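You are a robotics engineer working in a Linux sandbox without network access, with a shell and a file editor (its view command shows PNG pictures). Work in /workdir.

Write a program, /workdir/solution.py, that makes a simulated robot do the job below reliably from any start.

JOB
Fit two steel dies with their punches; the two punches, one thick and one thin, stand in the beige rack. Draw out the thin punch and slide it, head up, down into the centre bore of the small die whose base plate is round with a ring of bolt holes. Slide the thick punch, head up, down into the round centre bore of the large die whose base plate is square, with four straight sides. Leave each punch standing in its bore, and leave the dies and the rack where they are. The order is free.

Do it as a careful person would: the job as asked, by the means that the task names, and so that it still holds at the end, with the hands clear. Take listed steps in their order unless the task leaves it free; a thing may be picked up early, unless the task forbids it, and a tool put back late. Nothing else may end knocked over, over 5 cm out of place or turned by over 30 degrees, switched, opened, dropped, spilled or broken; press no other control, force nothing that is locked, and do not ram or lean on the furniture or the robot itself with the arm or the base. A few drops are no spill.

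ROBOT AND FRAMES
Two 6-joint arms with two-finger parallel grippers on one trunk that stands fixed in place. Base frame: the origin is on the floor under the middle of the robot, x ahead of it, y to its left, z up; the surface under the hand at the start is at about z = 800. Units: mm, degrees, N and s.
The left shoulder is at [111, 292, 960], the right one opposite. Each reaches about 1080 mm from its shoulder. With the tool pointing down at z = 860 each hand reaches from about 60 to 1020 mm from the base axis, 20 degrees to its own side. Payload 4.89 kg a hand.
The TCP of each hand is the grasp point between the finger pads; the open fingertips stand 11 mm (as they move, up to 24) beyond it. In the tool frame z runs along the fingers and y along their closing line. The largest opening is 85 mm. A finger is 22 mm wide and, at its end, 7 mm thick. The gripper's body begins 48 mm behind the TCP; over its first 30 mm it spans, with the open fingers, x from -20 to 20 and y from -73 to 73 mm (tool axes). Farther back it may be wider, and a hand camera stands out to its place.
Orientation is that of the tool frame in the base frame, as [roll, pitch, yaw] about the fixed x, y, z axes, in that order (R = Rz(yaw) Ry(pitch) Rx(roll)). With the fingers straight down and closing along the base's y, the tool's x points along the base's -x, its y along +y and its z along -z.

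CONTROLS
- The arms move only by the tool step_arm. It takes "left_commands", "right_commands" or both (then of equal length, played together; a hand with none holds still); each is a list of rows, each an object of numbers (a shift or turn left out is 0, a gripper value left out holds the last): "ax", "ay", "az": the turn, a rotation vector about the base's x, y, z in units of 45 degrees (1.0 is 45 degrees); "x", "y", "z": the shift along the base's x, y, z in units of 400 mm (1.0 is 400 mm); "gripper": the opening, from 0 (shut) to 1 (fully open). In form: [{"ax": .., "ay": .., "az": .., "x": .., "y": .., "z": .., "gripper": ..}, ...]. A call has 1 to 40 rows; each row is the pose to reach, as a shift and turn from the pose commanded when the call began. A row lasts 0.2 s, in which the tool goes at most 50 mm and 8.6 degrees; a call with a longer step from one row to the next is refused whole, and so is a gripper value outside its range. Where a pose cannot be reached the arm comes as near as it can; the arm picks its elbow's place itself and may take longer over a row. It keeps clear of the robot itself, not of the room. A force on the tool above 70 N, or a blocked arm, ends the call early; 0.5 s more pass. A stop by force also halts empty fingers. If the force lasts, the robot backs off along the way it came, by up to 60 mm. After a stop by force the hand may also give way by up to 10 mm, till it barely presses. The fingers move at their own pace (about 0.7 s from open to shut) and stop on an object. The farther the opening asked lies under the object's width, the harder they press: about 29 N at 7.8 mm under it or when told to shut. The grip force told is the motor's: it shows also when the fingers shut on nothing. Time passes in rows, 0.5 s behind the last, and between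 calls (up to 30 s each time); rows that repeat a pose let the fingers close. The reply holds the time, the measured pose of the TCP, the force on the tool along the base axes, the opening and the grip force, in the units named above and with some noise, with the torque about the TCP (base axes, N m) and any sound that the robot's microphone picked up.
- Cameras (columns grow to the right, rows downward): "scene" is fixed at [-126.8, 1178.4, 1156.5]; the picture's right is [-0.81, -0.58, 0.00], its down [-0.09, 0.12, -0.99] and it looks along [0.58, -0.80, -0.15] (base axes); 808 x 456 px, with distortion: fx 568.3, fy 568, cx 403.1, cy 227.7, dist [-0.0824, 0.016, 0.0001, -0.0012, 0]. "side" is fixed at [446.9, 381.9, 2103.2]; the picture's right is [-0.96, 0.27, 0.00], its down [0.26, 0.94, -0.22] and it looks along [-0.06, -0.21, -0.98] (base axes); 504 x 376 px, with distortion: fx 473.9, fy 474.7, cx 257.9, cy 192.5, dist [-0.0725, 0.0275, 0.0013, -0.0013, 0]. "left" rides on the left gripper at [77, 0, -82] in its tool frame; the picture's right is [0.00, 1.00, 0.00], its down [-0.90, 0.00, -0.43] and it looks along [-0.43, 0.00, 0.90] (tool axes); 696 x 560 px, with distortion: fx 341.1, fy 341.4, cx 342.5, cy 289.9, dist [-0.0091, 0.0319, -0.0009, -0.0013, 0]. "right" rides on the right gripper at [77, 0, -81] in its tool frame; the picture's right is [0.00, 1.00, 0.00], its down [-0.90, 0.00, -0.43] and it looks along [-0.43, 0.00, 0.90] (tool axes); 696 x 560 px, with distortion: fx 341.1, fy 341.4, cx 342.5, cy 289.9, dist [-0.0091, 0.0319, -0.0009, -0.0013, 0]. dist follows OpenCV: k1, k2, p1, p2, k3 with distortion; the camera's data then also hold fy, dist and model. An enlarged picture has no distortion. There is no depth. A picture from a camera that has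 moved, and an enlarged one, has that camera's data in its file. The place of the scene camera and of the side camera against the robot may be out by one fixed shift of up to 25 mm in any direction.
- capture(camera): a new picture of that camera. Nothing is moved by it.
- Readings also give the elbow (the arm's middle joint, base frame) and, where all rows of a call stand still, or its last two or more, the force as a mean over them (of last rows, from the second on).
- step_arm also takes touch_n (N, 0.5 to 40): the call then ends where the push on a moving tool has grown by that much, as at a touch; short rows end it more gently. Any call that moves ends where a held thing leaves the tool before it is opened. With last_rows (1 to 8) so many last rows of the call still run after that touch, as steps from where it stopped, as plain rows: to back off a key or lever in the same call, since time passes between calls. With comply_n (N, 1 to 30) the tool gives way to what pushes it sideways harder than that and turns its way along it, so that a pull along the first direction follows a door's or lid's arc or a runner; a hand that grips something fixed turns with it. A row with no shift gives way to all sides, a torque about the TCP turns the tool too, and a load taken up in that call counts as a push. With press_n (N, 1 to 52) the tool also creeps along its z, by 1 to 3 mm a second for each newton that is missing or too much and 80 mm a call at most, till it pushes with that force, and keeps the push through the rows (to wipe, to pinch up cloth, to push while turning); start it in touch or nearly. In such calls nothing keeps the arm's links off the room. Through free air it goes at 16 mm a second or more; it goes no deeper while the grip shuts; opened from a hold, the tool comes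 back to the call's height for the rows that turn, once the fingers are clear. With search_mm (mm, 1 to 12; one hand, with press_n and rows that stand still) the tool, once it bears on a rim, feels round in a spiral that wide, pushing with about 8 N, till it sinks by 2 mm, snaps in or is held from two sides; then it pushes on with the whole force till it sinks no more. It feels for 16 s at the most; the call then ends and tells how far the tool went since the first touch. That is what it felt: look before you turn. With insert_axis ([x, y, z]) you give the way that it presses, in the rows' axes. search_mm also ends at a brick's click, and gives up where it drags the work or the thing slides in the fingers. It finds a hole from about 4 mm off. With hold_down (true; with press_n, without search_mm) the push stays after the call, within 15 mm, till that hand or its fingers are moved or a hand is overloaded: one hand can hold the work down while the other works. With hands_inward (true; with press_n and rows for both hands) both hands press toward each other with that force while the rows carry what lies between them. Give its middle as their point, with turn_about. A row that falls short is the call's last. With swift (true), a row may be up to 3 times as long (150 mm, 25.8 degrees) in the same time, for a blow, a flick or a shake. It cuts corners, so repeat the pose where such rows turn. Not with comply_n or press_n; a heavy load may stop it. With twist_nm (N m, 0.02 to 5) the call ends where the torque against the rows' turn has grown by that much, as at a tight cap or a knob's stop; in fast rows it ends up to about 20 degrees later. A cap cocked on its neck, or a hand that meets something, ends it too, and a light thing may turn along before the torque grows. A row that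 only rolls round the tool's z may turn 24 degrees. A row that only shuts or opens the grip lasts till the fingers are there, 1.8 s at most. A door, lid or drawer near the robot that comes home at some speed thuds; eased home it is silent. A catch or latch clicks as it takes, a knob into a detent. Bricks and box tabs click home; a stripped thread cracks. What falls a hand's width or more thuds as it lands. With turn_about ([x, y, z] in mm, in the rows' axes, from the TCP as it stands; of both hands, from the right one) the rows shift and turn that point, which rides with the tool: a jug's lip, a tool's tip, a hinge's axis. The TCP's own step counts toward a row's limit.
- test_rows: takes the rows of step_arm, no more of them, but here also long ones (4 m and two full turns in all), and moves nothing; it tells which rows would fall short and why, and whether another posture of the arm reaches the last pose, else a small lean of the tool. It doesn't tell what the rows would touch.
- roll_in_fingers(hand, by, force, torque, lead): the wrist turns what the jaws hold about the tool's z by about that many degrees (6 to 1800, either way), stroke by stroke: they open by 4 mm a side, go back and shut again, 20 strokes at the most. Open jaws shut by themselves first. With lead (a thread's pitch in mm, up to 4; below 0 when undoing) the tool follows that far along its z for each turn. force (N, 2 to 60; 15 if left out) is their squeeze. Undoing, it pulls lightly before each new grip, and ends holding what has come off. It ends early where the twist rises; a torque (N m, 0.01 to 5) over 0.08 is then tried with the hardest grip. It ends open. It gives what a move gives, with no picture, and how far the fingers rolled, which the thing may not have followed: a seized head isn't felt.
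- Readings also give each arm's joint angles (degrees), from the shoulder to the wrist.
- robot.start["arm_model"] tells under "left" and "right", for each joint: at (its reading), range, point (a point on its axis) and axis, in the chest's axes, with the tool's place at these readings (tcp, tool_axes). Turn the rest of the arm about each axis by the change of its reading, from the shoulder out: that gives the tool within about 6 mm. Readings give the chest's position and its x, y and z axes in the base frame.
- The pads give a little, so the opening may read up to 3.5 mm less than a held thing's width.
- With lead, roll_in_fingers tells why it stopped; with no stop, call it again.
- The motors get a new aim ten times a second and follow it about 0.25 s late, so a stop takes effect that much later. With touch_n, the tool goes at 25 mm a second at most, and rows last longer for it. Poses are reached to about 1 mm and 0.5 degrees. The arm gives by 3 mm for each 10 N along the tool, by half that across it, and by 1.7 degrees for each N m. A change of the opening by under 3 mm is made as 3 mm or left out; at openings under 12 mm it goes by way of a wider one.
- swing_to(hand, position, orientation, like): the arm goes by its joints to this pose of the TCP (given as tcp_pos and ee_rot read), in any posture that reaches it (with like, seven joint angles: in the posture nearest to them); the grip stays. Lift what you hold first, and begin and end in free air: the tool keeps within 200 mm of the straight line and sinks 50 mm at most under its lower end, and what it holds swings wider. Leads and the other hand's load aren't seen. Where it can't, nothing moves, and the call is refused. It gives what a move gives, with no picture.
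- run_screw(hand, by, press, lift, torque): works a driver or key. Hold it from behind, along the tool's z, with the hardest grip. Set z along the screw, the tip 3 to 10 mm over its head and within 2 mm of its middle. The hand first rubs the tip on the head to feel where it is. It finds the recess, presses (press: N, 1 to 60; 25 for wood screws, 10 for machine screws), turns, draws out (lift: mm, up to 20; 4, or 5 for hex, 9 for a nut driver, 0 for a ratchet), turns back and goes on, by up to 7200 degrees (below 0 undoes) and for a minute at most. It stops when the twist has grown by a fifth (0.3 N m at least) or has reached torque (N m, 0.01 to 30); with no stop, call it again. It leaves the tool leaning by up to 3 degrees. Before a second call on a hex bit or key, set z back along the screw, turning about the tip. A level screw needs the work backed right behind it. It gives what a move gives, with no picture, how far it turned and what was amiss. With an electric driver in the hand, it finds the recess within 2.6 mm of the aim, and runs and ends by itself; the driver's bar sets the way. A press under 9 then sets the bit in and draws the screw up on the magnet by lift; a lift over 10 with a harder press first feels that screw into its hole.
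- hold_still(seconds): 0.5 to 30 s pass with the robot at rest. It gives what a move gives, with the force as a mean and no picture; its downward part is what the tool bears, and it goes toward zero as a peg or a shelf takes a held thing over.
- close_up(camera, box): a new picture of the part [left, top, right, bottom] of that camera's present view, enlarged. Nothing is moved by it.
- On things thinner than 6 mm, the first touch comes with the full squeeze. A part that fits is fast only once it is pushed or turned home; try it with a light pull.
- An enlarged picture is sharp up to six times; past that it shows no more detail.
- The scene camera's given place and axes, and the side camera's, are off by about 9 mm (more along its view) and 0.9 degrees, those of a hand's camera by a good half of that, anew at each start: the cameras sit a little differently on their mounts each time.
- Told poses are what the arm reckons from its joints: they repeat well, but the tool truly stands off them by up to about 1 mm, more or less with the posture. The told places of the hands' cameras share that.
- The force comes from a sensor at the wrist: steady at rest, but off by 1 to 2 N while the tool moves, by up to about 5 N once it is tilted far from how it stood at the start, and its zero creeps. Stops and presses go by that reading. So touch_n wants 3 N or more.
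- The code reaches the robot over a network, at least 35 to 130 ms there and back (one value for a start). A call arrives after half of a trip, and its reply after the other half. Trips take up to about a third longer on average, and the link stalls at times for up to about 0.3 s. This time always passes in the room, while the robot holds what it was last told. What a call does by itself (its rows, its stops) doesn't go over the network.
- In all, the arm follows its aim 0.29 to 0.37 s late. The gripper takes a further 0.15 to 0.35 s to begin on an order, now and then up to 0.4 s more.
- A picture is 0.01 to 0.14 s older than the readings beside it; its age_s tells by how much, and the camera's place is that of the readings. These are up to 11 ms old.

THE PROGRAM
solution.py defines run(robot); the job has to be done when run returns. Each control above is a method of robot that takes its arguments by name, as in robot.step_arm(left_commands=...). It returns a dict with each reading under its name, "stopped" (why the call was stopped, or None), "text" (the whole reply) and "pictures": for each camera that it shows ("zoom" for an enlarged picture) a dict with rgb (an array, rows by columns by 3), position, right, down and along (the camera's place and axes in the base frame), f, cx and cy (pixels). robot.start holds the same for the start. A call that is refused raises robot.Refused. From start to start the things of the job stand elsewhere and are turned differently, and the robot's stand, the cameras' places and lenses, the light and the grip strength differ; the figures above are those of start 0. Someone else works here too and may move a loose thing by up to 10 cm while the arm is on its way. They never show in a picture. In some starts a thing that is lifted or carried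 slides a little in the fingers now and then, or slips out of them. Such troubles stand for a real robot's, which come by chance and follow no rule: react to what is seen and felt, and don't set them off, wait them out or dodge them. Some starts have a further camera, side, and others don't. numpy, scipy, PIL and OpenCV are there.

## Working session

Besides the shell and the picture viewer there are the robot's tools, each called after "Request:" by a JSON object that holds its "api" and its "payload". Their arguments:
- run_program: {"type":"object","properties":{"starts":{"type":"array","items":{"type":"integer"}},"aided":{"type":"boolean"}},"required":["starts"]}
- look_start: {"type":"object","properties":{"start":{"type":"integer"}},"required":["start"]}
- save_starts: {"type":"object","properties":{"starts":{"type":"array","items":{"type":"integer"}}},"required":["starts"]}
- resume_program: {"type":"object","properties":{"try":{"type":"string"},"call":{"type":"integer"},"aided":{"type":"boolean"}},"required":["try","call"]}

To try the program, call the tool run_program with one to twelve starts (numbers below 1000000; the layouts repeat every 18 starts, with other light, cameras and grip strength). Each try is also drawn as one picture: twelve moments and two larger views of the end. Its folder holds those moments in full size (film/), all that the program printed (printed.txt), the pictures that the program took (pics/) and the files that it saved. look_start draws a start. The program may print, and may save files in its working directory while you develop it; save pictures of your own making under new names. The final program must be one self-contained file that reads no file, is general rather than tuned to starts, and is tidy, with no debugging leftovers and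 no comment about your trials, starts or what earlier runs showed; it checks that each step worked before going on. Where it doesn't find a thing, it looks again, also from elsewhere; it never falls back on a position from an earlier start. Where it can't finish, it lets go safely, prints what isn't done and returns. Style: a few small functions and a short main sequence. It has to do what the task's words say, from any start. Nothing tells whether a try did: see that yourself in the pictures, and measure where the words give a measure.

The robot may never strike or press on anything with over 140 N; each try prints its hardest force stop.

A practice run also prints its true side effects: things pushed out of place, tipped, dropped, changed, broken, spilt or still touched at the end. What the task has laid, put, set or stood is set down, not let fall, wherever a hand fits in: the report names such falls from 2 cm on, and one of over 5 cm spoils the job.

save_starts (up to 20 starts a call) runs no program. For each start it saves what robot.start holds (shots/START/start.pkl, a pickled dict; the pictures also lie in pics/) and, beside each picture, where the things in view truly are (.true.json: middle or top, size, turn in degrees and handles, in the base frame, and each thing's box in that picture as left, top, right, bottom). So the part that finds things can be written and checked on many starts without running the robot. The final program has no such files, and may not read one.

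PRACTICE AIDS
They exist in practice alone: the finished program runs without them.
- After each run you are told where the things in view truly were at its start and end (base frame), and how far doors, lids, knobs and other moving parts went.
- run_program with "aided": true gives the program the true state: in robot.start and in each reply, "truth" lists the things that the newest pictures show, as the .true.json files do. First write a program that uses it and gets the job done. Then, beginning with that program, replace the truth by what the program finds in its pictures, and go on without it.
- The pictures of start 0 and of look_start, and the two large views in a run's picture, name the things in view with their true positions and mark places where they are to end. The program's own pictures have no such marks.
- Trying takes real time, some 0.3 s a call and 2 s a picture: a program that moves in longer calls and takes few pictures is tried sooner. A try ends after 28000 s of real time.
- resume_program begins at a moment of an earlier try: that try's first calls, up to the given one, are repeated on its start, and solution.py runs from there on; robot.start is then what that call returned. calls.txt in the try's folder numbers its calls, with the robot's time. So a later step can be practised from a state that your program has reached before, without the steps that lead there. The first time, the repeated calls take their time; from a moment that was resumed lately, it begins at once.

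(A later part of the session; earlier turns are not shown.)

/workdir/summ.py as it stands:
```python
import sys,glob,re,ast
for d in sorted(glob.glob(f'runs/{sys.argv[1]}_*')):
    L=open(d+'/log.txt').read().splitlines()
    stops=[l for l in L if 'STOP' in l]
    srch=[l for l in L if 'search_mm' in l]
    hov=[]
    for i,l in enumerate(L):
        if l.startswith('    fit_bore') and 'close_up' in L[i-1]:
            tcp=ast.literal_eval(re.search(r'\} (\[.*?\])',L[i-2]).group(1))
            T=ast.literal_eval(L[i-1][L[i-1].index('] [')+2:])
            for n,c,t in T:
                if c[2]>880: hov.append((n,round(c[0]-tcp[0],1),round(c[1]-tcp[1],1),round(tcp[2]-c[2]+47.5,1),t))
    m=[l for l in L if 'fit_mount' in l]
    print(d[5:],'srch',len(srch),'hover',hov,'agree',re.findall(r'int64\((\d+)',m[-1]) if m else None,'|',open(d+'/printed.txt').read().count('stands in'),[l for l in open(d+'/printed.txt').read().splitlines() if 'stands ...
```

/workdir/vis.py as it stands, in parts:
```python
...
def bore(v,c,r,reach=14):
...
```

Request:
{"api": "run_program", "payload": {"starts": [103,104,105,106,107,108,109,110,111,112,113,114], "aided": true}}

```text
start 103: the program ran to its end; ended at 118 s after 80 calls; force stops 0; side effects: none; picture: runs/007_start103/film.png
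truly, at the start (base frame, mm): thin punch middle [412.0, -130.0, 853.0], turned -90.0 degrees; 19b-110 die bore top [529.0, 93.0, 800.0], turned -67.0 degrees; thick punch middle [448.0, -130.0, 853.0], turned -90.0 degrees; 19b-410 die bore top [520.0, 285.0, 800.0], turned 153.0 degrees; square-flanged die middle [514.0, 272.0, 828.0], turned 152.0 degrees; hex die insert middle [712.0, 285.0, 806.0], turned -90.0 degrees; large hex die lock screw middle [777.0, 268.0, 844.0], turned to 0.0 degrees (shut 0.0, open 360.0); large hex die middle [777.0, 268.0, 831.0], turned -93.0 degrees; round-flanged die middle [539.0, 96.0, 822.0], turned -72.0 degrees; large hex-bored die middle [732.0, 136.0, 828.0], turned -92.0 degrees; small hex key middle [614.0, -325.0, 809.0], turned -90.0 degrees; small parts tray middle [535.0, -130.0, 810.0], turned -90.0 degrees; field meter middle [442.0, -320.0, 816.0], turned -90.0 degrees; punch rack middle [430.0, -130.0, 818.0], turned -90.0 degrees; stub punch bag middle [674.0, 60.0, 837.0], turned -90.0 degrees; large hex-bored die middle [812.0, 140.0, 828.0], turned -92.0 degrees
truly, at the end (base frame, mm): thin punch middle [529.0, 93.0, 847.0], turned -90.0 degrees; 19b-110 die bore top [529.0, 93.0, 800.0], turned -67.0 degrees; thick punch middle [520.0, 285.0, 847.0], turned -90.0 degrees; square-flanged die middle [514.0, 272.0, 828.0], turned 152.0 degrees; round-flanged die middle [539.0, 96.0, 822.0], turned -72.0 degrees; hex die insert middle [712.0, 285.0, 806.0], turned -90.0 degrees; large hex die lock screw middle [777.0, 268.0, 844.0], turned to 0.0 degrees (shut 0.0, open 360.0); large hex die middle [777.0, 268.0, 831.0], turned -93.0 degrees; large hex-bored die middle [732.0, 136.0, 828.0], turned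 -92.0 degrees; field meter's power key middle [380.0, -366.0, 832.0], slid to -0.0 (shut 0.0, open 2.0); stub punch bag middle [674.0, 60.0, 837.0], turned -90.0 degrees; field meter middle [442.0, -320.0, 816.0], turned -90.0 degrees; large hex-bored die middle [812.0, 140.0, 828.0], turned -92.0 degrees; labelled insert pack middle [758.0, 59.0, 824.0], turned -90.0 degrees; small hex-bored die middle [844.0, 424.0, 822.0], turned -96.0 degrees; punch blank bag middle [789.0, -7.0, 840.0], turned -90.0 degrees
truly, parts that move: large hex die lock screw turns from 0 (shut) to 360 (open) degrees: 0 at the start, 0 to 0 on the way, 0 at the end; field meter's power key slides from 0 (shut) to 2 (open) mm: -0 at the start, -0 to -0 on the way, -0 at the end
The thin punch stands in the round die.
The thick punch stands in the square die.

start 104: the program ran to its end; ended at 126 s after 83 calls; force stops 0; side effects: none; picture: runs/007_start104/film.png
truly, at the start (base frame, mm): thin punch middle [412.0, -180.0, 853.0], turned -90.0 degrees; 19b-110 die bore top [375.0, 56.0, 800.0], turned 127.0 degrees; thick punch middle [448.0, -180.0, 853.0], turned -90.0 degrees; 19b-410 die bore top [359.0, 235.0, 800.0], turned -176.0 degrees; field meter middle [442.0, -370.0, 816.0], turned -90.0 degrees; punch rack middle [430.0, -180.0, 818.0], turned -90.0 degrees; small parts tray middle [535.0, -180.0, 810.0], turned -90.0 degrees; small hex key middle [614.0, -375.0, 809.0], turned -90.0 degrees; field meter's power key middle [380.0, -416.0, 832.0], slid to -0.0 (shut 0.0, open 2.0); large hex die lock screw middle [777.0, 218.0, 844.0], turned to 0.0 degrees (shut 0.0, open 360.0); hex die insert middle [712.0, 235.0, 806.0], turned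 -90.0 degrees; large hex die middle [777.0, 218.0, 831.0], turned -93.0 degrees; large hex key middle [728.0, -455.0, 812.0], turned -90.0 degrees; square-flanged die middle [361.0, 221.0, 828.0], turned -177.0 degrees; large hex-bored die middle [732.0, 86.0, 828.0], turned -92.0 degrees; stub punch bag middle [674.0, 10.0, 837.0], turned -90.0 degrees
truly, at the end (base frame, mm): thin punch middle [375.0, 56.0, 847.0], turned -90.0 degrees; 19b-110 die bore top [375.0, 56.0, 800.0], turned 127.0 degrees; thick punch middle [359.0, 235.0, 847.0], turned -90.0 degrees; square-flanged die middle [361.0, 221.0, 828.0], turned -177.0 degrees; round-flanged die middle [366.0, 51.0, 822.0], turned 121.0 degrees; field meter's power key middle [380.0, -416.0, 832.0], slid to -0.0 (shut 0.0, open 2.0); field meter middle [442.0, -370.0, 816.0], turned -90.0 degrees; hex die insert middle [712.0, 235.0, 806.0], turned -90.0 degrees; small hex key middle [614.0, -375.0, 809.0], turned -90.0 degrees
truly, parts that move: field meter's power key slides from 0 (shut) to 2 (open) mm: -0 at the start, -0 to -0 on the way, -0 at the end; large hex die lock screw turns from 0 (shut) to 360 (open) degrees: 0 at the start, 0 to 0 on the way, 0 at the end
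The thin punch stands in the round die.
The thick punch stands in the square die.

start 105: the program ran to its end; ended at 123 s after 84 calls; force stops 0; side effects: none; picture: runs/007_start105/film.png
truly, at the start (base frame, mm): thin punch middle [462.0, -180.0, 853.0], turned -90.0 degrees; 19b-110 die bore top [425.0, -6.0, 800.0], turned 93.0 degrees; thick punch middle [498.0, -180.0, 853.0], turned -90.0 degrees; 19b-410 die bore top [620.0, 129.0, 800.0], turned 83.0 degrees; square-flanged die middle [606.0, 130.0, 828.0], turned 81.0 degrees; round-flanged die middle [415.0, -6.0, 822.0], turned 88.0 degrees; punch rack middle [480.0, -180.0, 818.0], turned -90.0 degrees; hex die insert middle [762.0, 235.0, 806.0], turned -90.0 degrees; field meter middle [492.0, -370.0, 816.0], turned -90.0 degrees; small parts tray middle [585.0, -180.0, 810.0], turned -90.0 degrees; large hex-bored die middle [782.0, 86.0, 828.0], turned -92.0 degrees; stub punch bag middle [724.0, 10.0, 837.0], turned -90.0 degrees; field meter's power key middle [430.0, -416.0, 832.0], slid to -0.0 (shut 0.0, open 2.0); large hex die lock screw middle [827.0, 218.0, 844.0], turned to 0.0 degrees (shut 0.0, open 360.0); small hex key middle [664.0, -375.0, 809.0], turned -90.0 degrees; large hex die middle [827.0, 218.0, 831.0], turned -93.0 degrees
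truly, at the end (base frame, mm): thin punch middle [425.0, -6.0, 847.0], turned -90.0 degrees; 19b-110 die bore top [425.0, -6.0, 800.0], turned 93.0 degrees; thick punch middle [620.0, 128.0, 847.0], turned -91.0 degrees; 19b-410 die bore top [620.0, 129.0, 800.0], turned 83.0 degrees; square-flanged die middle [606.0, 130.0, 828.0], turned 81.0 degrees; large hex-bored die middle [782.0, 86.0, 828.0], turned -92.0 degrees; stub punch bag middle [724.0, 10.0, 837.0], turned -90.0 degrees; hex die insert middle [762.0, 235.0, 806.0], turned -90.0 degrees; large hex die middle [827.0, 218.0, 831.0], turned -93.0 degrees; labelled insert pack middle [808.0, 9.0, 824.0], turned -90.0 degrees; large hex-bored die middle [862.0, 90.0, 828.0], turned -92.0 degrees; round-flanged die middle [415.0, -6.0, 822.0], turned 88.0 degrees; punch blank bag middle [839.0, -57.0, 840.0], turned -90.0 degrees; field meter's power key middle [430.0, -416.0, 832.0], slid to -0.0 (shut 0.0, open 2.0); stepped die bag middle [887.0, -53.0, 855.0], turned -90.0 degrees; field meter middle [492.0, -370.0, 816.0], turned -90.0 degrees
truly, parts that move: field meter's power key slides from 0 (shut) to 2 (open) mm: -0 at the start, -0 to -0 on the way, -0 at the end; large hex die lock screw turns from 0 (shut) to 360 (open) degrees: 0 at the start, 0 to 0 on the way, 0 at the end
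The thin punch stands in the round die.
The thick punch stands in the square die.

start 106: the program ran to its end; ended at 128 s after 80 calls; force stops 0; side effects: none; picture: runs/007_start106/film.png
truly, at the start (base frame, mm): thin punch middle [362.0, -130.0, 853.0], turned -90.0 degrees; 19b-110 die bore top [338.0, 105.0, 800.0], turned 36.0 degrees; thick punch middle [398.0, -130.0, 853.0], turned -90.0 degrees; square-flanged die middle [476.0, 308.0, 828.0], turned -46.0 degrees; small parts tray middle [485.0, -130.0, 810.0], turned -90.0 degrees; hex die insert middle [662.0, 285.0, 806.0], turned -90.0 degrees; large hex die lock screw middle [727.0, 268.0, 844.0], turned to 0.0 degrees (shut 0.0, open 360.0); punch rack middle [380.0, -130.0, 818.0], turned -90.0 degrees; large hex die middle [727.0, 268.0, 831.0], turned -93.0 degrees; round-flanged die middle [333.0, 114.0, 822.0], turned 30.0 degrees; small hex key middle [565.0, -325.0, 809.0], turned -90.0 degrees; large hex-bored die middle [682.0, 136.0, 828.0], turned -92.0 degrees; stub punch bag middle [624.0, 60.0, 837.0], turned -90.0 degrees; punch blank bag middle [739.0, -7.0, 840.0], turned -90.0 degrees; field meter middle [392.0, -320.0, 816.0], turned -90.0 degrees; large hex-bored die middle [762.0, 140.0, 828.0], turned -92.0 degrees
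truly, at the end (base frame, mm): thin punch middle [338.0, 105.0, 847.0], turned -90.0 degrees; 19b-110 die bore top [338.0, 105.0, 800.0], turned 36.0 degrees; thick punch middle [467.0, 298.0, 847.0], turned -99.0 degrees; square-flanged die middle [475.0, 309.0, 828.0], turned -46.0 degrees; hex die insert middle [662.0, 285.0, 806.0], turned -90.0 degrees; round-flanged die middle [333.0, 114.0, 822.0], turned 30.0 degrees; large hex die lock screw middle [727.0, 268.0, 844.0], turned to 0.0 degrees (shut 0.0, open 360.0); large hex die middle [727.0, 268.0, 831.0], turned -93.0 degrees; large hex-bored die middle [682.0, 136.0, 828.0], turned -92.0 degrees; field meter's power key middle [330.0, -366.0, 832.0], slid to -0.0 (shut 0.0, open 2.0); stub punch bag middle [624.0, 60.0, 837.0], turned -90.0 degrees; field meter middle [392.0, -320.0, 816.0], turned -90.0 degrees; large hex-bored die middle [762.0, 140.0, 828.0], turned -92.0 degrees; labelled insert pack middle [708.0, 59.0, 824.0], turned -90.0 degrees; small hex-bored die middle [794.0, 424.0, 822.0], turned -96.0 degrees; small hex key middle [565.0, -325.0, 809.0], turned -90.0 degrees
truly, parts that move: large hex die lock screw turns from 0 (shut) to 360 (open) degrees: 0 at the start, 0 to 0 on the way, 0 at the end; field meter's power key slides from 0 (shut) to 2 (open) mm: -0 at the start, -0 to -0 on the way, -0 at the end
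The thin punch stands in the round die.
The thick punch stands in the square die.

start 107: the program ran to its end; ended at 125 s after 84 calls; force stops 0; side effects: none; picture: runs/007_start107/film.png
truly, at the start (base frame, mm): thin punch middle [462.0, -180.0, 853.0], turned -90.0 degrees; 19b-110 die bore top [607.0, -48.0, 800.0], turned -17.0 degrees; thick punch middle [498.0, -180.0, 853.0], turned -90.0 degrees; square-flanged die middle [536.0, 132.0, 828.0], turned 165.0 degrees; field meter middle [492.0, -370.0, 816.0], turned -90.0 degrees; small hex key middle [664.0, -375.0, 809.0], turned -90.0 degrees; small parts tray middle [585.0, -180.0, 810.0], turned -90.0 degrees; punch rack middle [480.0, -180.0, 818.0], turned -90.0 degrees; field meter's power key middle [430.0, -416.0, 832.0], slid to -0.0 (shut 0.0, open 2.0); round-flanged die middle [611.0, -39.0, 822.0], turned -23.0 degrees; large hex-bored die middle [782.0, 86.0, 828.0], turned -92.0 degrees; stub punch bag middle [724.0, 10.0, 837.0], turned -90.0 degrees; large hex key middle [778.0, -455.0, 812.0], turned -90.0 degrees; hex die insert middle [762.0, 235.0, 806.0], turned -90.0 degrees; large hex die lock screw middle [827.0, 218.0, 844.0], turned to 0.0 degrees (shut 0.0, open 360.0); large hex die middle [827.0, 218.0, 831.0], turned -93.0 degrees
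truly, at the end (base frame, mm): thin punch middle [607.0, -48.0, 847.0], turned -90.0 degrees; 19b-110 die bore top [607.0, -48.0, 800.0], turned -17.0 degrees; thick punch middle [540.0, 146.0, 847.0], turned -90.0 degrees; square-flanged die middle [536.0, 132.0, 828.0], turned 165.0 degrees; round-flanged die middle [611.0, -39.0, 822.0], turned -23.0 degrees; large hex-bored die middle [782.0, 86.0, 828.0], turned -92.0 degrees; stub punch bag middle [724.0, 10.0, 837.0], turned -90.0 degrees; hex die insert middle [762.0, 235.0, 806.0], turned -90.0 degrees; field meter's power key middle [430.0, -416.0, 832.0], slid to -0.0 (shut 0.0, open 2.0); large hex die lock screw middle [827.0, 218.0, 844.0], turned to 0.0 degrees (shut 0.0, open 360.0); large hex die middle [827.0, 218.0, 831.0], turned -93.0 degrees; labelled insert pack middle [808.0, 9.0, 824.0], turned -90.0 degrees; field meter middle [492.0, -370.0, 816.0], turned -90.0 degrees; large hex-bored die middle [862.0, 90.0, 828.0], turned -92.0 degrees; punch blank bag middle [839.0, -57.0, 840.0], turned -90.0 degrees; punch rack middle [480.0, -180.0, 818.0], turned -90.0 degrees
truly, parts that move: field meter's power key slides from 0 (shut) to 2 (open) mm: -0 at the start, -0 to -0 on the way, -0 at the end; large hex die lock screw turns from 0 (shut) to 360 (open) degrees: 0 at the start, 0 to 0 on the way, 0 at the end
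The thin punch stands in the round die.
The thick punch stands in the square die.

start 108: the program ran to its end; ended at 162 s after 100 calls; force stops 0; side effects: none; picture: runs/007_start108/film.png
truly, at the start (base frame, mm): thin punch middle [462.0, -80.0, 853.0], turned -90.0 degrees; 19b-110 die bore top [448.0, 187.0, 800.0], turned -113.0 degrees; thick punch middle [498.0, -80.0, 853.0], turned -90.0 degrees; 19b-410 die bore top [556.0, 396.0, 800.0], turned 178.0 degrees; square-flanged die middle [556.0, 382.0, 828.0], turned 176.0 degrees; hex die insert middle [762.0, 335.0, 806.0], turned -90.0 degrees; large hex die lock screw middle [827.0, 318.0, 844.0], turned to 0.0 degrees (shut 0.0, open 360.0); large hex die middle [827.0, 318.0, 831.0], turned -93.0 degrees; punch rack middle [480.0, -80.0, 818.0], turned -90.0 degrees; small hex-bored die middle [894.0, 474.0, 822.0], turned -96.0 degrees; small parts tray middle [585.0, -80.0, 810.0], turned -90.0 degrees; large hex-bored die middle [782.0, 186.0, 828.0], turned -92.0 degrees; field meter middle [492.0, -270.0, 816.0], turned -90.0 degrees; small hex key middle [665.0, -275.0, 809.0], turned -90.0 degrees; small round-bored die middle [953.0, 473.0, 822.0], turned -96.0 degrees; marker pen middle [934.0, 321.0, 805.0], turned -48.0 degrees
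truly, at the end (base frame, mm): thin punch middle [453.0, 184.0, 847.0], turned -89.0 degrees; 19b-110 die bore top [453.0, 184.0, 800.0], turned -113.0 degrees; thick punch middle [556.0, 396.0, 847.0], turned -90.0 degrees; 19b-410 die bore top [556.0, 396.0, 800.0], turned 178.0 degrees; square-flanged die middle [556.0, 382.0, 828.0], turned 176.0 degrees; hex die insert middle [762.0, 335.0, 806.0], turned -90.0 degrees; round-flanged die middle [462.0, 179.0, 822.0], turned -119.0 degrees; large hex die lock screw middle [827.0, 318.0, 844.0], turned to 0.0 degrees (shut 0.0, open 360.0); large hex die middle [827.0, 318.0, 831.0], turned -93.0 degrees; field meter's power key middle [430.0, -316.0, 832.0], slid to -0.0 (shut 0.0, open 2.0); large hex-bored die middle [782.0, 186.0, 828.0], turned -92.0 degrees; small hex-bored die middle [894.0, 474.0, 822.0], turned -96.0 degrees; stub punch bag middle [724.0, 110.0, 837.0], turned -90.0 degrees; field meter middle [492.0, -270.0, 816.0], turned -90.0 degrees; carbide insert middle [430.0, -705.0, 836.0], slid to 0.0 (shut 0.0, open 10.0); large hex-bored die middle [862.0, 190.0, 828.0], turned -92.0 degrees
truly, parts that move: large hex die lock screw turns from 0 (shut) to 360 (open) degrees: 0 at the start, 0 to 0 on the way, 0 at the end; field meter's power key slides from 0 (shut) to 2 (open) mm: -0 at the start, -0 to -0 on the way, -0 at the end; carbide insert slides from 0 (shut) to 10 (open) mm: 0 at the start, 0 to 0 on the way, 0 at the end; press ram slides from 0 (shut) to 40 (open) mm: 0 at the start, 0 to 0 on the way, 0 at the end
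Trouble with the thin punch: the die has moved.
Trouble with the thin punch: its head was not found in the rack.
Trouble with the thin punch: its head was not found in the rack.
Not done: the thin punch is not in the round die.
The thick punch stands in the square die.

start 109: the program ran to its end; ended at 127 s after 79 calls; force stops 0; side effects: none; picture: runs/007_start109/film.png
truly, at the start (base frame, mm): thin punch middle [362.0, -130.0, 853.0], turned -90.0 degrees; 19b-110 die bore top [318.0, 18.0, 800.0], turned -129.0 degrees; thick punch middle [398.0, -130.0, 853.0], turned -90.0 degrees; large hex key middle [678.0, -405.0, 812.0], turned -90.0 degrees; small hex key middle [564.0, -325.0, 809.0], turned -90.0 degrees; square-flanged die middle [499.0, 262.0, 828.0], turned 101.0 degrees; small parts tray middle [485.0, -130.0, 810.0], turned -90.0 degrees; large hex-bored die middle [682.0, 136.0, 828.0], turned -92.0 degrees; field meter middle [392.0, -320.0, 816.0], turned -90.0 degrees; large hex die lock screw middle [727.0, 268.0, 844.0], turned to 0.0 degrees (shut 0.0, open 360.0); hex die insert middle [662.0, 285.0, 806.0], turned -90.0 degrees; punch blank bag middle [739.0, -7.0, 840.0], turned -90.0 degrees; demagnetiser middle [820.0, -530.0, 847.0], turned -90.0 degrees; large hex die middle [727.0, 268.0, 831.0], turned -93.0 degrees; stub punch bag middle [624.0, 60.0, 837.0], turned -90.0 degrees; demagnetiser switch middle [737.0, -588.0, 846.0], turned to -0.0 degrees (shut 0.0, open 20.0)
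truly, at the end (base frame, mm): thin punch middle [318.0, 18.0, 847.0], turned -90.0 degrees; 19b-110 die bore top [318.0, 18.0, 800.0], turned -129.0 degrees; thick punch middle [512.0, 266.0, 847.0], turned -86.0 degrees; square-flanged die middle [499.0, 262.0, 828.0], turned 101.0 degrees; hex die insert middle [662.0, 285.0, 806.0], turned -90.0 degrees; large hex die lock screw middle [727.0, 268.0, 844.0], turned to 0.0 degrees (shut 0.0, open 360.0); large hex die middle [727.0, 268.0, 831.0], turned -93.0 degrees; large hex-bored die middle [682.0, 136.0, 828.0], turned -92.0 degrees; stub punch bag middle [624.0, 60.0, 837.0], turned -90.0 degrees; large hex-bored die middle [762.0, 140.0, 828.0], turned -92.0 degrees; field meter's power key middle [330.0, -366.0, 832.0], slid to -0.0 (shut 0.0, open 2.0); labelled insert pack middle [708.0, 59.0, 824.0], turned -90.0 degrees; field meter middle [392.0, -320.0, 816.0], turned -90.0 degrees; round-flanged die middle [325.0, 11.0, 822.0], turned -135.0 degrees; small hex-bored die middle [794.0, 424.0, 822.0], turned -96.0 degrees; marker pen middle [834.0, 271.0, 805.0], turned -48.0 degrees
truly, parts that move: large hex die lock screw turns from 0 (shut) to 360 (open) degrees: 0 at the start, 0 to 0 on the way, 0 at the end; demagnetiser switch turns from 0 (shut) to 20 (open) degrees: -0 at the start, -0 to -0 on the way, -0 at the end; field meter's power key slides from 0 (shut) to 2 (open) mm: -0 at the start, -0 to -0 on the way, -0 at the end; carbide insert slides from 0 (shut) to 10 (open) mm: 0 at the start, 0 to 0 on the way, 0 at the end
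The thin punch stands in the round die.
The thick punch stands in the square die.

start 110: the program ran to its end; ended at 123 s after 84 calls; force stops 0; side effects: none; picture: runs/007_start110/film.png
truly, at the start (base frame, mm): thin punch middle [362.0, -180.0, 853.0], turned -90.0 degrees; 19b-110 die bore top [337.0, 93.0, 800.0], turned 27.0 degrees; thick punch middle [398.0, -180.0, 853.0], turned -90.0 degrees; small hex key middle [564.0, -375.0, 809.0], turned -90.0 degrees; large hex key middle [678.0, -455.0, 812.0], turned -90.0 degrees; square-flanged die middle [499.0, 245.0, 828.0], turned -162.0 degrees; small parts tray middle [485.0, -180.0, 810.0], turned -90.0 degrees; punch blank bag middle [739.0, -57.0, 840.0], turned -90.0 degrees; large hex die lock screw middle [727.0, 218.0, 844.0], turned to 0.0 degrees (shut 0.0, open 360.0); hex die insert middle [662.0, 235.0, 806.0], turned -90.0 degrees; large hex-bored die middle [682.0, 86.0, 828.0], turned -92.0 degrees; large hex die middle [727.0, 218.0, 831.0], turned -93.0 degrees; stepped die bag middle [787.0, -53.0, 855.0], turned -90.0 degrees; stub punch bag middle [624.0, 10.0, 837.0], turned -90.0 degrees; field meter middle [392.0, -370.0, 816.0], turned -90.0 degrees; round-flanged die middle [333.0, 102.0, 822.0], turned 21.0 degrees
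truly, at the end (base frame, mm): thin punch middle [337.0, 93.0, 847.0], turned -90.0 degrees; 19b-110 die bore top [337.0, 93.0, 800.0], turned 27.0 degrees; thick punch middle [494.0, 258.0, 847.0], turned -87.0 degrees; square-flanged die middle [499.0, 245.0, 828.0], turned -162.0 degrees; hex die insert middle [662.0, 235.0, 806.0], turned -90.0 degrees; large hex die lock screw middle [727.0, 218.0, 844.0], turned to 0.0 degrees (shut 0.0, open 360.0); round-flanged die middle [333.0, 102.0, 822.0], turned 21.0 degrees; large hex die middle [727.0, 218.0, 831.0], turned -93.0 degrees; large hex-bored die middle [682.0, 86.0, 828.0], turned -92.0 degrees; field meter's power key middle [330.0, -416.0, 832.0], slid to -0.0 (shut 0.0, open 2.0); field meter middle [392.0, -370.0, 816.0], turned -90.0 degrees; stub punch bag middle [624.0, 10.0, 837.0], turned -90.0 degrees; large hex-bored die middle [762.0, 90.0, 828.0], turned -92.0 degrees; small hex-bored die middle [794.0, 374.0, 822.0], turned -96.0 degrees; labelled insert pack middle [708.0, 9.0, 824.0], turned -90.0 degrees; marker pen middle [834.0, 221.0, 805.0], turned -48.0 degrees
truly, parts that move: large hex die lock screw turns from 0 (shut) to 360 (open) degrees: 0 at the start, 0 to 0 on the way, 0 at the end; field meter's power key slides from 0 (shut) to 2 (open) mm: -0 at the start, -0 to -0 on the way, -0 at the end
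The thin punch stands in the round die.
The thick punch stands in the square die.

start 111: the program ran to its end; ended at 114 s after 80 calls; force stops 0; side effects: none; picture: runs/007_start111/film.png
truly, at the start (base frame, mm): thin punch middle [412.0, -130.0, 853.0], turned -90.0 degrees; 19b-110 die bore top [366.0, 133.0, 800.0], turned -80.0 degrees; thick punch middle [448.0, -130.0, 853.0], turned -90.0 degrees; 19b-410 die bore top [420.0, 300.0, 800.0], turned -38.0 degrees; small parts tray middle [535.0, -130.0, 810.0], turned -90.0 degrees; punch rack middle [430.0, -130.0, 818.0], turned -90.0 degrees; stub punch bag middle [674.0, 60.0, 837.0], turned -90.0 degrees; punch blank bag middle [789.0, -7.0, 840.0], turned -90.0 degrees; small hex key middle [614.0, -325.0, 809.0], turned -90.0 degrees; square-flanged die middle [428.0, 311.0, 828.0], turned -39.0 degrees; field meter middle [442.0, -320.0, 816.0], turned -90.0 degrees; labelled insert pack middle [758.0, 59.0, 824.0], turned -90.0 degrees; hex die insert middle [712.0, 285.0, 806.0], turned -90.0 degrees; large hex die lock screw middle [777.0, 268.0, 844.0], turned to 0.0 degrees (shut 0.0, open 360.0); stepped die bag middle [837.0, -3.0, 855.0], turned -90.0 degrees; large hex-bored die middle [732.0, 136.0, 828.0], turned -92.0 degrees
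truly, at the end (base frame, mm): thin punch middle [366.0, 133.0, 847.0], turned -91.0 degrees; 19b-110 die bore top [366.0, 133.0, 800.0], turned -80.0 degrees; thick punch middle [420.0, 299.0, 847.0], turned -90.0 degrees; square-flanged die middle [428.0, 311.0, 828.0], turned -39.0 degrees; round-flanged die middle [376.0, 134.0, 822.0], turned -86.0 degrees; field meter's power key middle [380.0, -366.0, 832.0], slid to -0.0 (shut 0.0, open 2.0); hex die insert middle [712.0, 285.0, 806.0], turned -90.0 degrees; field meter middle [442.0, -320.0, 816.0], turned -90.0 degrees; large hex die lock screw middle [777.0, 268.0, 844.0], turned to 0.0 degrees (shut 0.0, open 360.0); large hex-bored die middle [732.0, 136.0, 828.0], turned -92.0 degrees; large hex die middle [777.0, 268.0, 831.0], turned -93.0 degrees; stub punch bag middle [674.0, 60.0, 837.0], turned -90.0 degrees; carbide insert middle [380.0, -755.0, 836.0], slid to 0.0 (shut 0.0, open 10.0); small hex key middle [614.0, -325.0, 809.0], turned -90.0 degrees
truly, parts that move: large hex die lock screw turns from 0 (shut) to 360 (open) degrees: 0 at the start, 0 to 0 on the way, 0 at the end; field meter's power key slides from 0 (shut) to 2 (open) mm: -0 at the start, -0 to -0 on the way, -0 at the end; carbide insert slides from 0 (shut) to 10 (open) mm: 0 at the start, 0 to 0 on the way, 0 at the end
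The thin punch stands in the round die.
The thick punch stands in the square die.

start 112: the program ran to its end; ended at 129 s after 79 calls; force stops 0; side effects: none; picture: runs/007_start112/film.png
truly, at the start (base frame, mm): thin punch middle [412.0, -130.0, 853.0], turned -90.0 degrees; 19b-110 die bore top [403.0, 138.0, 800.0], turned -66.0 degrees; thick punch middle [448.0, -130.0, 853.0], turned -90.0 degrees; 19b-410 die bore top [539.0, 369.0, 800.0], turned -41.0 degrees; small parts tray middle [535.0, -130.0, 810.0], turned -90.0 degrees; square-flanged die middle [548.0, 380.0, 828.0], turned -43.0 degrees; punch rack middle [430.0, -130.0, 818.0], turned -90.0 degrees; small hex-bored die middle [844.0, 424.0, 822.0], turned -96.0 degrees; large hex die lock screw middle [777.0, 268.0, 844.0], turned to 0.0 degrees (shut 0.0, open 360.0); hex die insert middle [712.0, 285.0, 806.0], turned -90.0 degrees; large hex die middle [777.0, 268.0, 831.0], turned -93.0 degrees; stub punch bag middle [674.0, 60.0, 837.0], turned -90.0 degrees; small hex key middle [614.0, -325.0, 809.0], turned -90.0 degrees; punch blank bag middle [789.0, -7.0, 840.0], turned -90.0 degrees; field meter middle [442.0, -320.0, 816.0], turned -90.0 degrees; small round-bored die middle [903.0, 423.0, 822.0], turned -96.0 degrees
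truly, at the end (base frame, mm): thin punch middle [403.0, 138.0, 847.0], turned -90.0 degrees; 19b-110 die bore top [403.0, 138.0, 800.0], turned -66.0 degrees; thick punch middle [539.0, 368.0, 847.0], turned -83.0 degrees; 19b-410 die bore top [539.0, 369.0, 800.0], turned -41.0 degrees; square-flanged die middle [548.0, 380.0, 828.0], turned -43.0 degrees; hex die insert middle [712.0, 285.0, 806.0], turned -90.0 degrees; large hex die lock screw middle [777.0, 268.0, 844.0], turned to 0.0 degrees (shut 0.0, open 360.0); large hex die middle [777.0, 268.0, 831.0], turned -93.0 degrees; round-flanged die middle [413.0, 141.0, 822.0], turned -71.0 degrees; field meter's power key middle [380.0, -366.0, 832.0], slid to -0.0 (shut 0.0, open 2.0); large hex-bored die middle [732.0, 136.0, 828.0], turned -92.0 degrees; small hex-bored die middle [844.0, 424.0, 822.0], turned -96.0 degrees; field meter middle [442.0, -320.0, 816.0], turned -90.0 degrees; large hex-bored die middle [812.0, 140.0, 828.0], turned -92.0 degrees; marker pen middle [884.0, 271.0, 805.0], turned -48.0 degrees; stub punch bag middle [674.0, 60.0, 837.0], turned -90.0 degrees
truly, parts that move: large hex die lock screw turns from 0 (shut) to 360 (open) degrees: 0 at the start, 0 to 0 on the way, 0 at the end; field meter's power key slides from 0 (shut) to 2 (open) mm: -0 at the start, -0 to -0 on the way, -0 at the end; carbide insert slides from 0 (shut) to 10 (open) mm: 0 at the start, 0 to 0 on the way, 0 at the end
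The thin punch stands in the round die.
The thick punch stands in the square die.

start 113: the program ran to its end; ended at 119 s after 81 calls; force stops 0; side effects: none; picture: runs/007_start113/film.png
truly, at the start (base frame, mm): thin punch middle [362.0, -130.0, 853.0], turned -90.0 degrees; 19b-110 die bore top [372.0, 31.0, 800.0], turned -89.0 degrees; thick punch middle [398.0, -130.0, 853.0], turned -90.0 degrees; 19b-410 die bore top [453.0, 340.0, 800.0], turned -84.0 degrees; large hex die lock screw middle [727.0, 268.0, 844.0], turned to 0.0 degrees (shut 0.0, open 360.0); large hex die middle [727.0, 268.0, 831.0], turned -93.0 degrees; hex die insert middle [662.0, 285.0, 806.0], turned -90.0 degrees; small parts tray middle [485.0, -130.0, 810.0], turned -90.0 degrees; square-flanged die middle [467.0, 342.0, 828.0], turned -85.0 degrees; punch rack middle [380.0, -130.0, 818.0], turned -90.0 degrees; large hex-bored die middle [682.0, 136.0, 828.0], turned -92.0 degrees; stub punch bag middle [624.0, 60.0, 837.0], turned -90.0 degrees; small hex key middle [565.0, -325.0, 809.0], turned -90.0 degrees; punch blank bag middle [739.0, -7.0, 840.0], turned -90.0 degrees; large hex-bored die middle [762.0, 140.0, 828.0], turned -92.0 degrees; small hex-bored die middle [794.0, 424.0, 822.0], turned -96.0 degrees
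truly, at the end (base frame, mm): thin punch middle [372.0, 31.0, 847.0], turned -91.0 degrees; 19b-110 die bore top [372.0, 31.0, 800.0], turned -89.0 degrees; thick punch middle [453.0, 341.0, 847.0], turned -89.0 degrees; square-flanged die middle [467.0, 342.0, 828.0], turned -85.0 degrees; hex die insert middle [662.0, 285.0, 806.0], turned -90.0 degrees; large hex die lock screw middle [727.0, 268.0, 844.0], turned to 0.0 degrees (shut 0.0, open 360.0); large hex die middle [727.0, 268.0, 831.0], turned -93.0 degrees; field meter's power key middle [330.0, -366.0, 832.0], slid to -0.0 (shut 0.0, open 2.0); large hex-bored die middle [682.0, 136.0, 828.0], turned -92.0 degrees; field meter middle [392.0, -320.0, 816.0], turned -90.0 degrees; round-flanged die middle [382.0, 30.0, 822.0], turned -95.0 degrees; small hex-bored die middle [794.0, 424.0, 822.0], turned -96.0 degrees; stub punch bag middle [624.0, 60.0, 837.0], turned -90.0 degrees; large hex-bored die middle [762.0, 140.0, 828.0], turned -92.0 degrees; small hex key middle [565.0, -325.0, 809.0], turned -90.0 degrees; labelled insert pack middle [708.0, 59.0, 824.0], turned -90.0 degrees
truly, parts that move: large hex die lock screw turns from 0 (shut) to 360 (open) degrees: 0 at the start, 0 to 0 on the way, 0 at the end; carbide insert slides from 0 (shut) to 10 (open) mm: 0 at the start, 0 to 0 on the way, 0 at the end; field meter's power key slides from 0 (shut) to 2 (open) mm: -0 at the start, -0 to -0 on the way, -0 at the end
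The thin punch stands in the round die.
The thick punch stands in the square die.

start 114: the program ran to its end; ended at 123 s after 84 calls; force stops 0; side effects: none; picture: runs/007_start114/film.png
truly, at the start (base frame, mm): thin punch middle [362.0, -180.0, 853.0], turned -90.0 degrees; 19b-110 die bore top [369.0, 16.0, 800.0], turned -95.0 degrees; thick punch middle [398.0, -180.0, 853.0], turned -90.0 degrees; 19b-410 die bore top [402.0, 137.0, 800.0], turned -11.0 degrees; small hex key middle [564.0, -375.0, 809.0], turned -90.0 degrees; large hex key middle [678.0, -455.0, 812.0], turned -90.0 degrees; large hex-bored die middle [682.0, 86.0, 828.0], turned -92.0 degrees; square-flanged die middle [404.0, 151.0, 828.0], turned -12.0 degrees; stub punch bag middle [624.0, 10.0, 837.0], turned -90.0 degrees; large hex die lock screw middle [727.0, 218.0, 844.0], turned to 0.0 degrees (shut 0.0, open 360.0); small parts tray middle [485.0, -180.0, 810.0], turned -90.0 degrees; hex die insert middle [662.0, 235.0, 806.0], turned -90.0 degrees; large hex die middle [727.0, 218.0, 831.0], turned -93.0 degrees; round-flanged die middle [379.0, 14.0, 822.0], turned -101.0 degrees; labelled insert pack middle [708.0, 9.0, 824.0], turned -90.0 degrees; large hex-bored die middle [762.0, 90.0, 828.0], turned -92.0 degrees
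truly, at the end (base frame, mm): thin punch middle [369.0, 15.0, 847.0], turned -90.0 degrees; 19b-110 die bore top [369.0, 16.0, 800.0], turned -95.0 degrees; thick punch middle [402.0, 137.0, 847.0], turned -90.0 degrees; square-flanged die middle [404.0, 151.0, 828.0], turned -12.0 degrees; round-flanged die middle [379.0, 14.0, 822.0], turned -101.0 degrees; stub punch bag middle [624.0, 10.0, 837.0], turned -90.0 degrees; field meter's power key middle [330.0, -416.0, 832.0], slid to -0.0 (shut 0.0, open 2.0); large hex-bored die middle [682.0, 86.0, 828.0], turned -92.0 degrees; hex die insert middle [662.0, 235.0, 806.0], turned -90.0 degrees; field meter middle [392.0, -370.0, 816.0], turned -90.0 degrees; punch rack middle [380.0, -180.0, 818.0], turned -90.0 degrees; large hex die lock screw middle [727.0, 218.0, 844.0], turned to 0.0 degrees (shut 0.0, open 360.0); large hex die middle [727.0, 218.0, 831.0], turned -93.0 degrees; small parts tray middle [485.0, -180.0, 810.0], turned -90.0 degrees; labelled insert pack middle [708.0, 9.0, 824.0], turned -90.0 degrees; small hex key middle [564.0, -375.0, 809.0], turned -90.0 degrees
truly, parts that move: large hex die lock screw turns from 0 (shut) to 360 (open) degrees: 0 at the start, 0 to 0 on the way, 0 at the end; field meter's power key slides from 0 (shut) to 2 (open) mm: -0 at the start, -0 to -0 on the way, -0 at the end
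The thin punch stands in the round die.
The thick punch stands in the square die.
```

```bash
cd /workdir; python summ.py 007; grep -B6 -A6 search_mm runs/007_start108/log.txt | cut -c1-200 | head -16; grep -h -B1 search_mm runs/00[67]*/log.txt | grep -v '^--' | sed -E 's/STOP stopped in row [0-9]+ \(left hand\)://' | awk '{$1="";$2="";print}' | cut -c1-150
```

```text
007_start103 srch 0 hover [('thin ', 0.1, 0.1, 68.4, 0), ('thick', 0.2, 0.0, 68.3, 0)] agree ['10'] | 2 []
007_start104 srch 1 hover [('thin ', 0.2, 0.3, 69.0, 0), ('thick', -0.3, 0.4, 69.3, 0)] agree ['10'] | 2 []
007_start105 srch 0 hover [('thin ', -0.3, 0.3, 68.8, 0), ('thick', 1.0, -0.1, 67.9, 0)] agree ['10'] | 2 []
007_start106 srch 2 hover [('thin ', -0.5, 0.4, 68.4, 0), ('thick', -0.3, -0.6, 68.0, 0)] agree ['10'] | 2 []
007_start107 srch 0 hover [('thin ', 0.1, 0.1, 68.6, 0), ('thick', 0.0, 0.2, 67.9, 1)] agree ['10'] | 2 []
007_start108 srch 1 hover [('thin ', -0.3, -0.1, 67.8, 0), ('thick', 0.4, 0.9, 68.2, 0)] agree ['10'] | 1 ['Trouble with the thin punch: the die has moved.', 'Trouble with the thin punch: its head was not found in the rack.', 'Trouble with the thin punch: its head was not found in the rack.', 'Not done: the thin punch is not in the round die.']
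007_start109 srch 1 hover [('thin ', -0.1, 0.2, 69.1, 0), ('thick', 0.8, 0.0, 69.1, 0)] agree ['10'] | 2 []
007_start110 srch 0 hover [('thin ', -0.9, -0.1, 68.6, 0), ('thick', -0.2, 0.1, 68.3, 0)] agree ['10'] | 2 []
007_start111 srch 0 hover [('thin ', -1.0, 0.1, 68.0, 0), ('thick', -0.2, 0.3, 71.6, 0)] agree ['10'] | 2 []
007_start112 srch 1 hover [('thin ', 0.5, 0.0, 68.0, 0), ('thick', 0.5, -0.4, 71.7, 0)] agree ['10'] | 2 []
007_start113 srch 1 hover [('thin ', 0.2, -0.1, 71.4, 0), ('thick', 0.1, -0.3, 72.0, 0)] agree ['10'] | 2 []
007_start114 srch 0 hover [('thin ', -0.7, -0.7, 68.5, 0), ('thick', 0.0, -0.1, 68.8, 0)] agree ['10'] | 2 []
    find_dies [([448.0, 187.0], 1.0), ([416.0, 167.0], 0.37)]
40 t 56.4 l {} [448.3, 187.1, 946.3] [-179.6, 0.1, 179.9] F [0.2, -0.2, 0.2] w 9.3 23.4 
41 close_up [305, 239, 386, 313] [('thin ', [448.0, 187.0, 926.0], 0), ('thick', [498.0, -80.0, 853.0], 0)]
    fit_bore (array([447.98, 186.86, 843.32]), np.float64(1.0))
42 t 57.6 l {} [448.0, 186.3, 919.0] [179.9, 0.1, 179.9] F [-0.6, 0.3, -0.3] w 9.3 23.6 
43 t 59.4 l {'touch_n': 5} [447.5, 186.3, 912.2] [179.9, 0.1, 179.9] F [0.1, 0.3, 0.8] w 9.3 23.1 STOP stopped in row 6 (left hand): the force on the tool changed by as much as was asked; the commande
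44 t 80.1 l {'press_n': 10, 'search_mm': 5} [453.3, 182.5, 867.7] [179.7, -0.1, 180.0] F [-0.2, 6.5, 5.9] w 9.3 22.8 
45 t 82.6 l {} [453.3, 182.6, 867.8] [179.7, 0.0, 180.0] F [0.2, 0.0, -0.1] w 40.3 0.1 
46 t 84.3 l {} [447.2, 185.5, 940.9] [-179.6, -0.1, -180.0] F [0.1, 0.0, 0.0] w 40.3 0.1 
47 capture  [('thin ', [453.0, 184.0, 847.0], 0), ('thick', [498.0, -80.0, 853.0], 0)]
    in_place (np.False_, array([0.  , 0.19, 0.95, 0.  , 0.41, 0.48], dtype=float32))
48 t 85.9 l {} [447.2, 185.4, 940.7] [-179.6, -0.1, -180.0] F [0.3, 0.0, 0.0] w 40.3 0.0 
49 t 87.6 l {} [446.8, 185.5, 1027.9] [-179.6, -0.1, -180.0] F [0.1, 0.2, 0.2] w 40.3 0.0 
  61.8 l {'touch_n': 5} [419.9, 114.9, 915.1] [179.9, 0.2, -179.7] F [0.2, -0.3, 0.1] w 9.1 31.8 the force on the tool changed by as much as was asked
  69.7 l {'press_n': 10, 'search_mm': 5} [418.6, 113.9, 871.1] [179.2, 0.2, -179.9] F [0.6, -0.9, 1.9] w 9.1 32.8 it sank and bears again, or is held 
  59.3 l {'touch_n': 5} [402.5, 284.4, 915.7] [-179.9, 0.1, -180.0] F [0.0, 0.2, -0.1] w 9.4 24.3 the force on the tool changed by as much as was aske
  65.2 l {'press_n': 10, 'search_mm': 5} [401.8, 284.0, 871.5] [-179.5, -0.1, 180.0] F [0.1, 1.0, 1.1] w 9.4 24.7 it sank and bears again, or is held 
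  57.3 l {'touch_n': 5} [546.3, 85.9, 912.1] [-180.0, 0.0, 179.7] F [0.3, -0.4, 1.2] w 9.2 43.0 the force on the tool changed by as much as was asked;
  63.6 l {'press_n': 10, 'search_mm': 5} [545.9, 87.3, 868.0] [-179.3, -0.5, 179.7] F [0.3, -0.1, 1.0] w 9.2 43.7 it sank and bears again, or is held 
  106.2 l {'touch_n': 5} [359.8, 235.2, 925.3] [-179.9, 0.3, 180.0] F [-0.6, -0.3, 0.3] w 11.9 42.3 the force on the tool changed by as much as was as
  114.3 l {'press_n': 10, 'search_mm': 5} [358.4, 234.9, 880.2] [-180.0, 0.3, 180.0] F [-0.8, 0.1, 1.2] w 11.9 42.2 it sank and bears again, or is hel
  57.8 l {'touch_n': 5} [339.0, 104.6, 912.7] [-179.9, 0.2, 179.8] F [0.3, -0.1, 0.4] w 9.3 42.8 the force on the tool changed by as much as was asked
  65.9 l {'press_n': 10, 'search_mm': 5} [337.5, 105.2, 868.4] [-179.8, 0.8, 179.8] F [-0.2, 0.2, 1.3] w 9.3 43.2 it sank and bears again, or is held 
  108.0 l {'touch_n': 5} [467.2, 297.6, 923.9] [179.9, 0.2, -179.8] F [-0.1, 0.2, -0.8] w 12.1 43.3 the force on the tool changed by as much as was as
  116.4 l {'press_n': 10, 'search_mm': 5} [465.9, 299.7, 880.3] [-179.5, 0.5, -179.3] F [0.1, -0.3, 0.0] w 12.1 43.4 it sank and bears again, or is he
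  59.4 l {'touch_n': 5} [447.5, 186.3, 912.2] [179.9, 0.1, 179.9] F [0.1, 0.3, 0.8] w 9.3 23.1 the force on the tool changed by as much as was asked; 
  80.1 l {'press_n': 10, 'search_mm': 5} [453.3, 182.5, 867.7] [179.7, -0.1, 180.0] F [-0.2, 6.5, 5.9] w 9.3 22.8
  107.4 l {'touch_n': 5} [512.5, 265.9, 924.8] [180.0, 0.1, 179.9] F [-0.9, -0.2, 1.0] w 12.2 27.2 the force on the tool changed by as much as was ask
  115.0 l {'press_n': 10, 'search_mm': 5} [511.5, 264.5, 880.2] [179.5, -0.2, 179.9] F [-0.3, 0.5, 1.7] w 12.2 27.4 it sank and bears again, or is hel
  110.3 l {'touch_n': 5} [539.2, 368.5, 927.6] [-180.0, 0.1, -179.7] F [-0.1, 0.1, 1.1] w 12.0 32.3 the force on the tool changed by as much as was as
  116.8 l {'press_n': 10, 'search_mm': 5} [537.8, 369.0, 880.0] [-179.9, -0.1, 179.9] F [-0.2, 0.5, 1.9] w 12.0 32.7 it sank and bears again, or is he
  55.7 l {'touch_n': 5} [372.0, 29.7, 915.1] [-179.9, 0.0, 179.7] F [-0.2, -0.5, 0.5] w 9.2 20.2 the force on the tool changed by as much as was asked
  61.9 l {'press_n': 10, 'search_mm': 5} [372.3, 30.9, 871.1] [-179.6, -0.5, 179.6] F [0.4, -0.2, 1.1] w 9.2 20.8 it sank and bears again, or is held 
```

```bash
cd /workdir; cat > t11.py <<'E'
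import glob,re,ast,numpy as np,sys
from scipy.spatial.transform import Rotation as R
np.set_printoptions(precision=2,suppress=True,linewidth=200)
def pose(l):
    m=re.search(r'\} (\[.*?\]) (\[.*?\])',l); return np.array(ast.literal_eval(m.group(1))),R.from_euler('xyz',ast.literal_eval(m.group(2)),degrees=True)
def vec(l): return np.array(re.search(r'array\(\[(.*?)\]',l).group(1).split(','),float)
rows=[]
for d in sorted(glob.glob(sys.argv[1])):
    L=open(d+'/log.txt').read().splitlines()
    for i,l in enumerate(L):
        if 'find_head' in l: head=vec(l)
        if "'touch_n': 15" in l:
            p,r=pose(L[i-1]); tip=head-[0,0,95]; off=r.inv().apply(tip-p); off2=np.array([off[0],0,off[2]])
        if l.startswith('    fit_bore'): bore=vec(l)
        if "{'touch_n': 5}" in l:
            p0,r0=pose(L[i-1]); p,r=pose(l); hit='STOP' in l
            e=lambda p,r,o:(p+r.apply(o)-bore)[:2]
            fin=pose(L[i+1]) if hit else None
            rows.append((hit,d[-3:],'thin' if bore[2]<850 else 'thick',e(p0,r0,off2),e(p,r,off2),off[:2],e(*fin,off2) if hit else ''))
for r in sorted(rows,key=lambda r:(r[2],np.linalg.norm(r[4]))): print('HIT' if r[0] else '   ',r[1],r[2],'above',r[3],'at',r[4],'%.2f'%np.linalg.norm(r[4]),'off',r[5],r[6])
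E
python t11.py 'runs/00[67]*'
```

```text
    100 thick above [0.12 0.07] at [-0.08 -0.03] 0.09 off [0.16 0.16] 
    103 thick above [-0.5  -0.07] at [0.12 0.03] 0.12 off [ 0.08 -0.1 ] 
    108 thick above [-0.5  -0.57] at [-0.1  -0.07] 0.12 off [0.04 0.14] 
HIT 109 thick above [-0.33  0.11] at [0.17 0.01] 0.17 off [0.52 0.5 ] [-1.19 -0.79]
    110 thick above [0.21 0.26] at [0.11 0.18] 0.21 off [-0.14  0.14] 
    105 thick above [ 0.17 -0.26] at [-0.03  0.24] 0.24 off [-0.02  0.63] 
    114 thick above [-0.63 -0.08] at [-0.25 -0.02] 0.25 off [0.18 0.04] 
    102 thick above [ 0.34 -0.47] at [ 0.04 -0.27] 0.27 off [-0.06 -0.28] 
    113 thick above [-0.16 -0.56] at [ 0.24 -0.26] 0.35 off [ 0.08 -0.44] 
    111 thick above [-0.42  0.03] at [-0.32 -0.17] 0.36 off [0.34 0.46] 
HIT 106 thick above [-0.51 -0.29] at [-0.41 -0.17] 0.44 off [ 0.32 -0.06] [-1.34  1.21]
    107 thick above [ 0.06 -0.46] at [0.38 0.34] 0.51 off [ 0.12 -0.66] 
    101 thick above [-0.34 -0.26] at [0.06 0.52] 0.52 off [0.2  0.14] 
HIT 112 thick above [ 0.63 -0.27] at [ 0.83 -0.37] 0.91 off [-0.08 -0.16] [-0.81  0.01]
HIT 104 thick above [-0.34 -0.07] at [ 1.06 -0.07] 1.07 off [-0.04 -0.16] [-0.34 -0.25]
    103 thin above [ 0.33 -0.5 ] at [ 0.03 -0.  ] 0.03 off [-0.02 -0.32] 
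    110 thin above [0.28 0.04] at [ 0.08 -0.06] 0.10 off [0.  0.1] 
    109 thin above [-0.1  -0.18] at [-0.   -0.18] 0.18 off [-0.08  0.3 ] 
    105 thin above [-0.18 -0.21] at [-0.18 -0.11] 0.21 off [0.48 0.2 ] 
HIT 113 thin above [-0.81  0.02] at [-0.19 -0.28] 0.34 off [ 0.12 -0.28] [-0.49  0.57]
    104 thin above [-0.57  0.04] at [-0.37  0.04] 0.37 off [ 0.32 -0.18] 
    107 thin above [0.48 0.26] at [0.28 0.28] 0.40 off [0.08 0.14] 
    111 thin above [-0.29  0.31] at [-0.19  0.41] 0.45 off [ 0.02 -0.22] 
    114 thin above [ 0.05 -0.34] at [-0.35 -0.34] 0.49 off [ 0.22 -0.1 ] 
HIT 106 thin above [ 0.39 -0.31] at [ 0.49 -0.31] 0.58 off [-0.12  0.06] [-0.29  0.17]
HIT 108 thin above [ 0.12 -0.44] at [-0.38 -0.44] 0.58 off [ 0.02 -0.38] [ 5.18 -4.  ]
    112 thin above [-0.25 -0.23] at [-0.57 -0.23] 0.61 off [0.26 0.04] 
HIT 102 thin above [ 0.2  -0.51] at [ 0.5  -0.41] 0.65 off [-0.08 -0.34] [-0.51  0.15]
HIT 101 thin above [ 0.48 -0.29] at [ 0.68 -0.19] 0.71 off [-0.36  0.24] [-0.26 -1.07]
HIT 100 thin above [ 0.59 -0.08] at [0.99 0.02] 0.99 off [-0.2   0.08] [-0.31 -0.13]
```

```bash
cd /workdir; cat > solution.py <<'E'
import numpy as np
from scipy.spatial.transform import Rotation as R
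def run(robot):
    np.set_printoptions(precision=2,suppress=True)
    f=open('log.txt','w')
    cmd=np.zeros(3); p0=None
    def go(d,n=1,hold=1,**k):
        nonlocal cmd,p0
        d=np.array(d,float)
        rows=[dict(zip('xyz',(d*min(i/n,1)/400).tolist())) for i in range(1,n+1+hold)]
        r=robot.step_arm(left_commands=rows,**k); cmd=cmd+d
        p=np.array(r['left_tcp_pos']); t=p+R.from_euler('xyz',r['left_ee_rot'],degrees=True).apply([0,0,69])
        if p0 is None: p0=p,t
        print(d,n,hold,k,'tcp err',p-p0[0]-cmd,'tip err',t-p0[1]-cmd,file=f)
    go([0,0,0]);go([0,0,0])
    for d in ([.3,0,0],[.3,0,0],[-.3,0,0],[0,.3,0],[0,.3,0],[0,-.6,0],[.6,0,0],[-1,0,0],[0,1,0]): go(d)
    for i in range(4): go([0,0,-2],touch_n=5)
    go([0,0,0],hold=5)
    go([0,0,8]); go([0,0,-8],n=4,touch_n=5); go([0,0,8]); go([0,0,-8],n=8,touch_n=5); go([0,0,8]); go([0,0,-8],n=8,hold=5); go([0,0,0])
E
```

```text
(no output)
```

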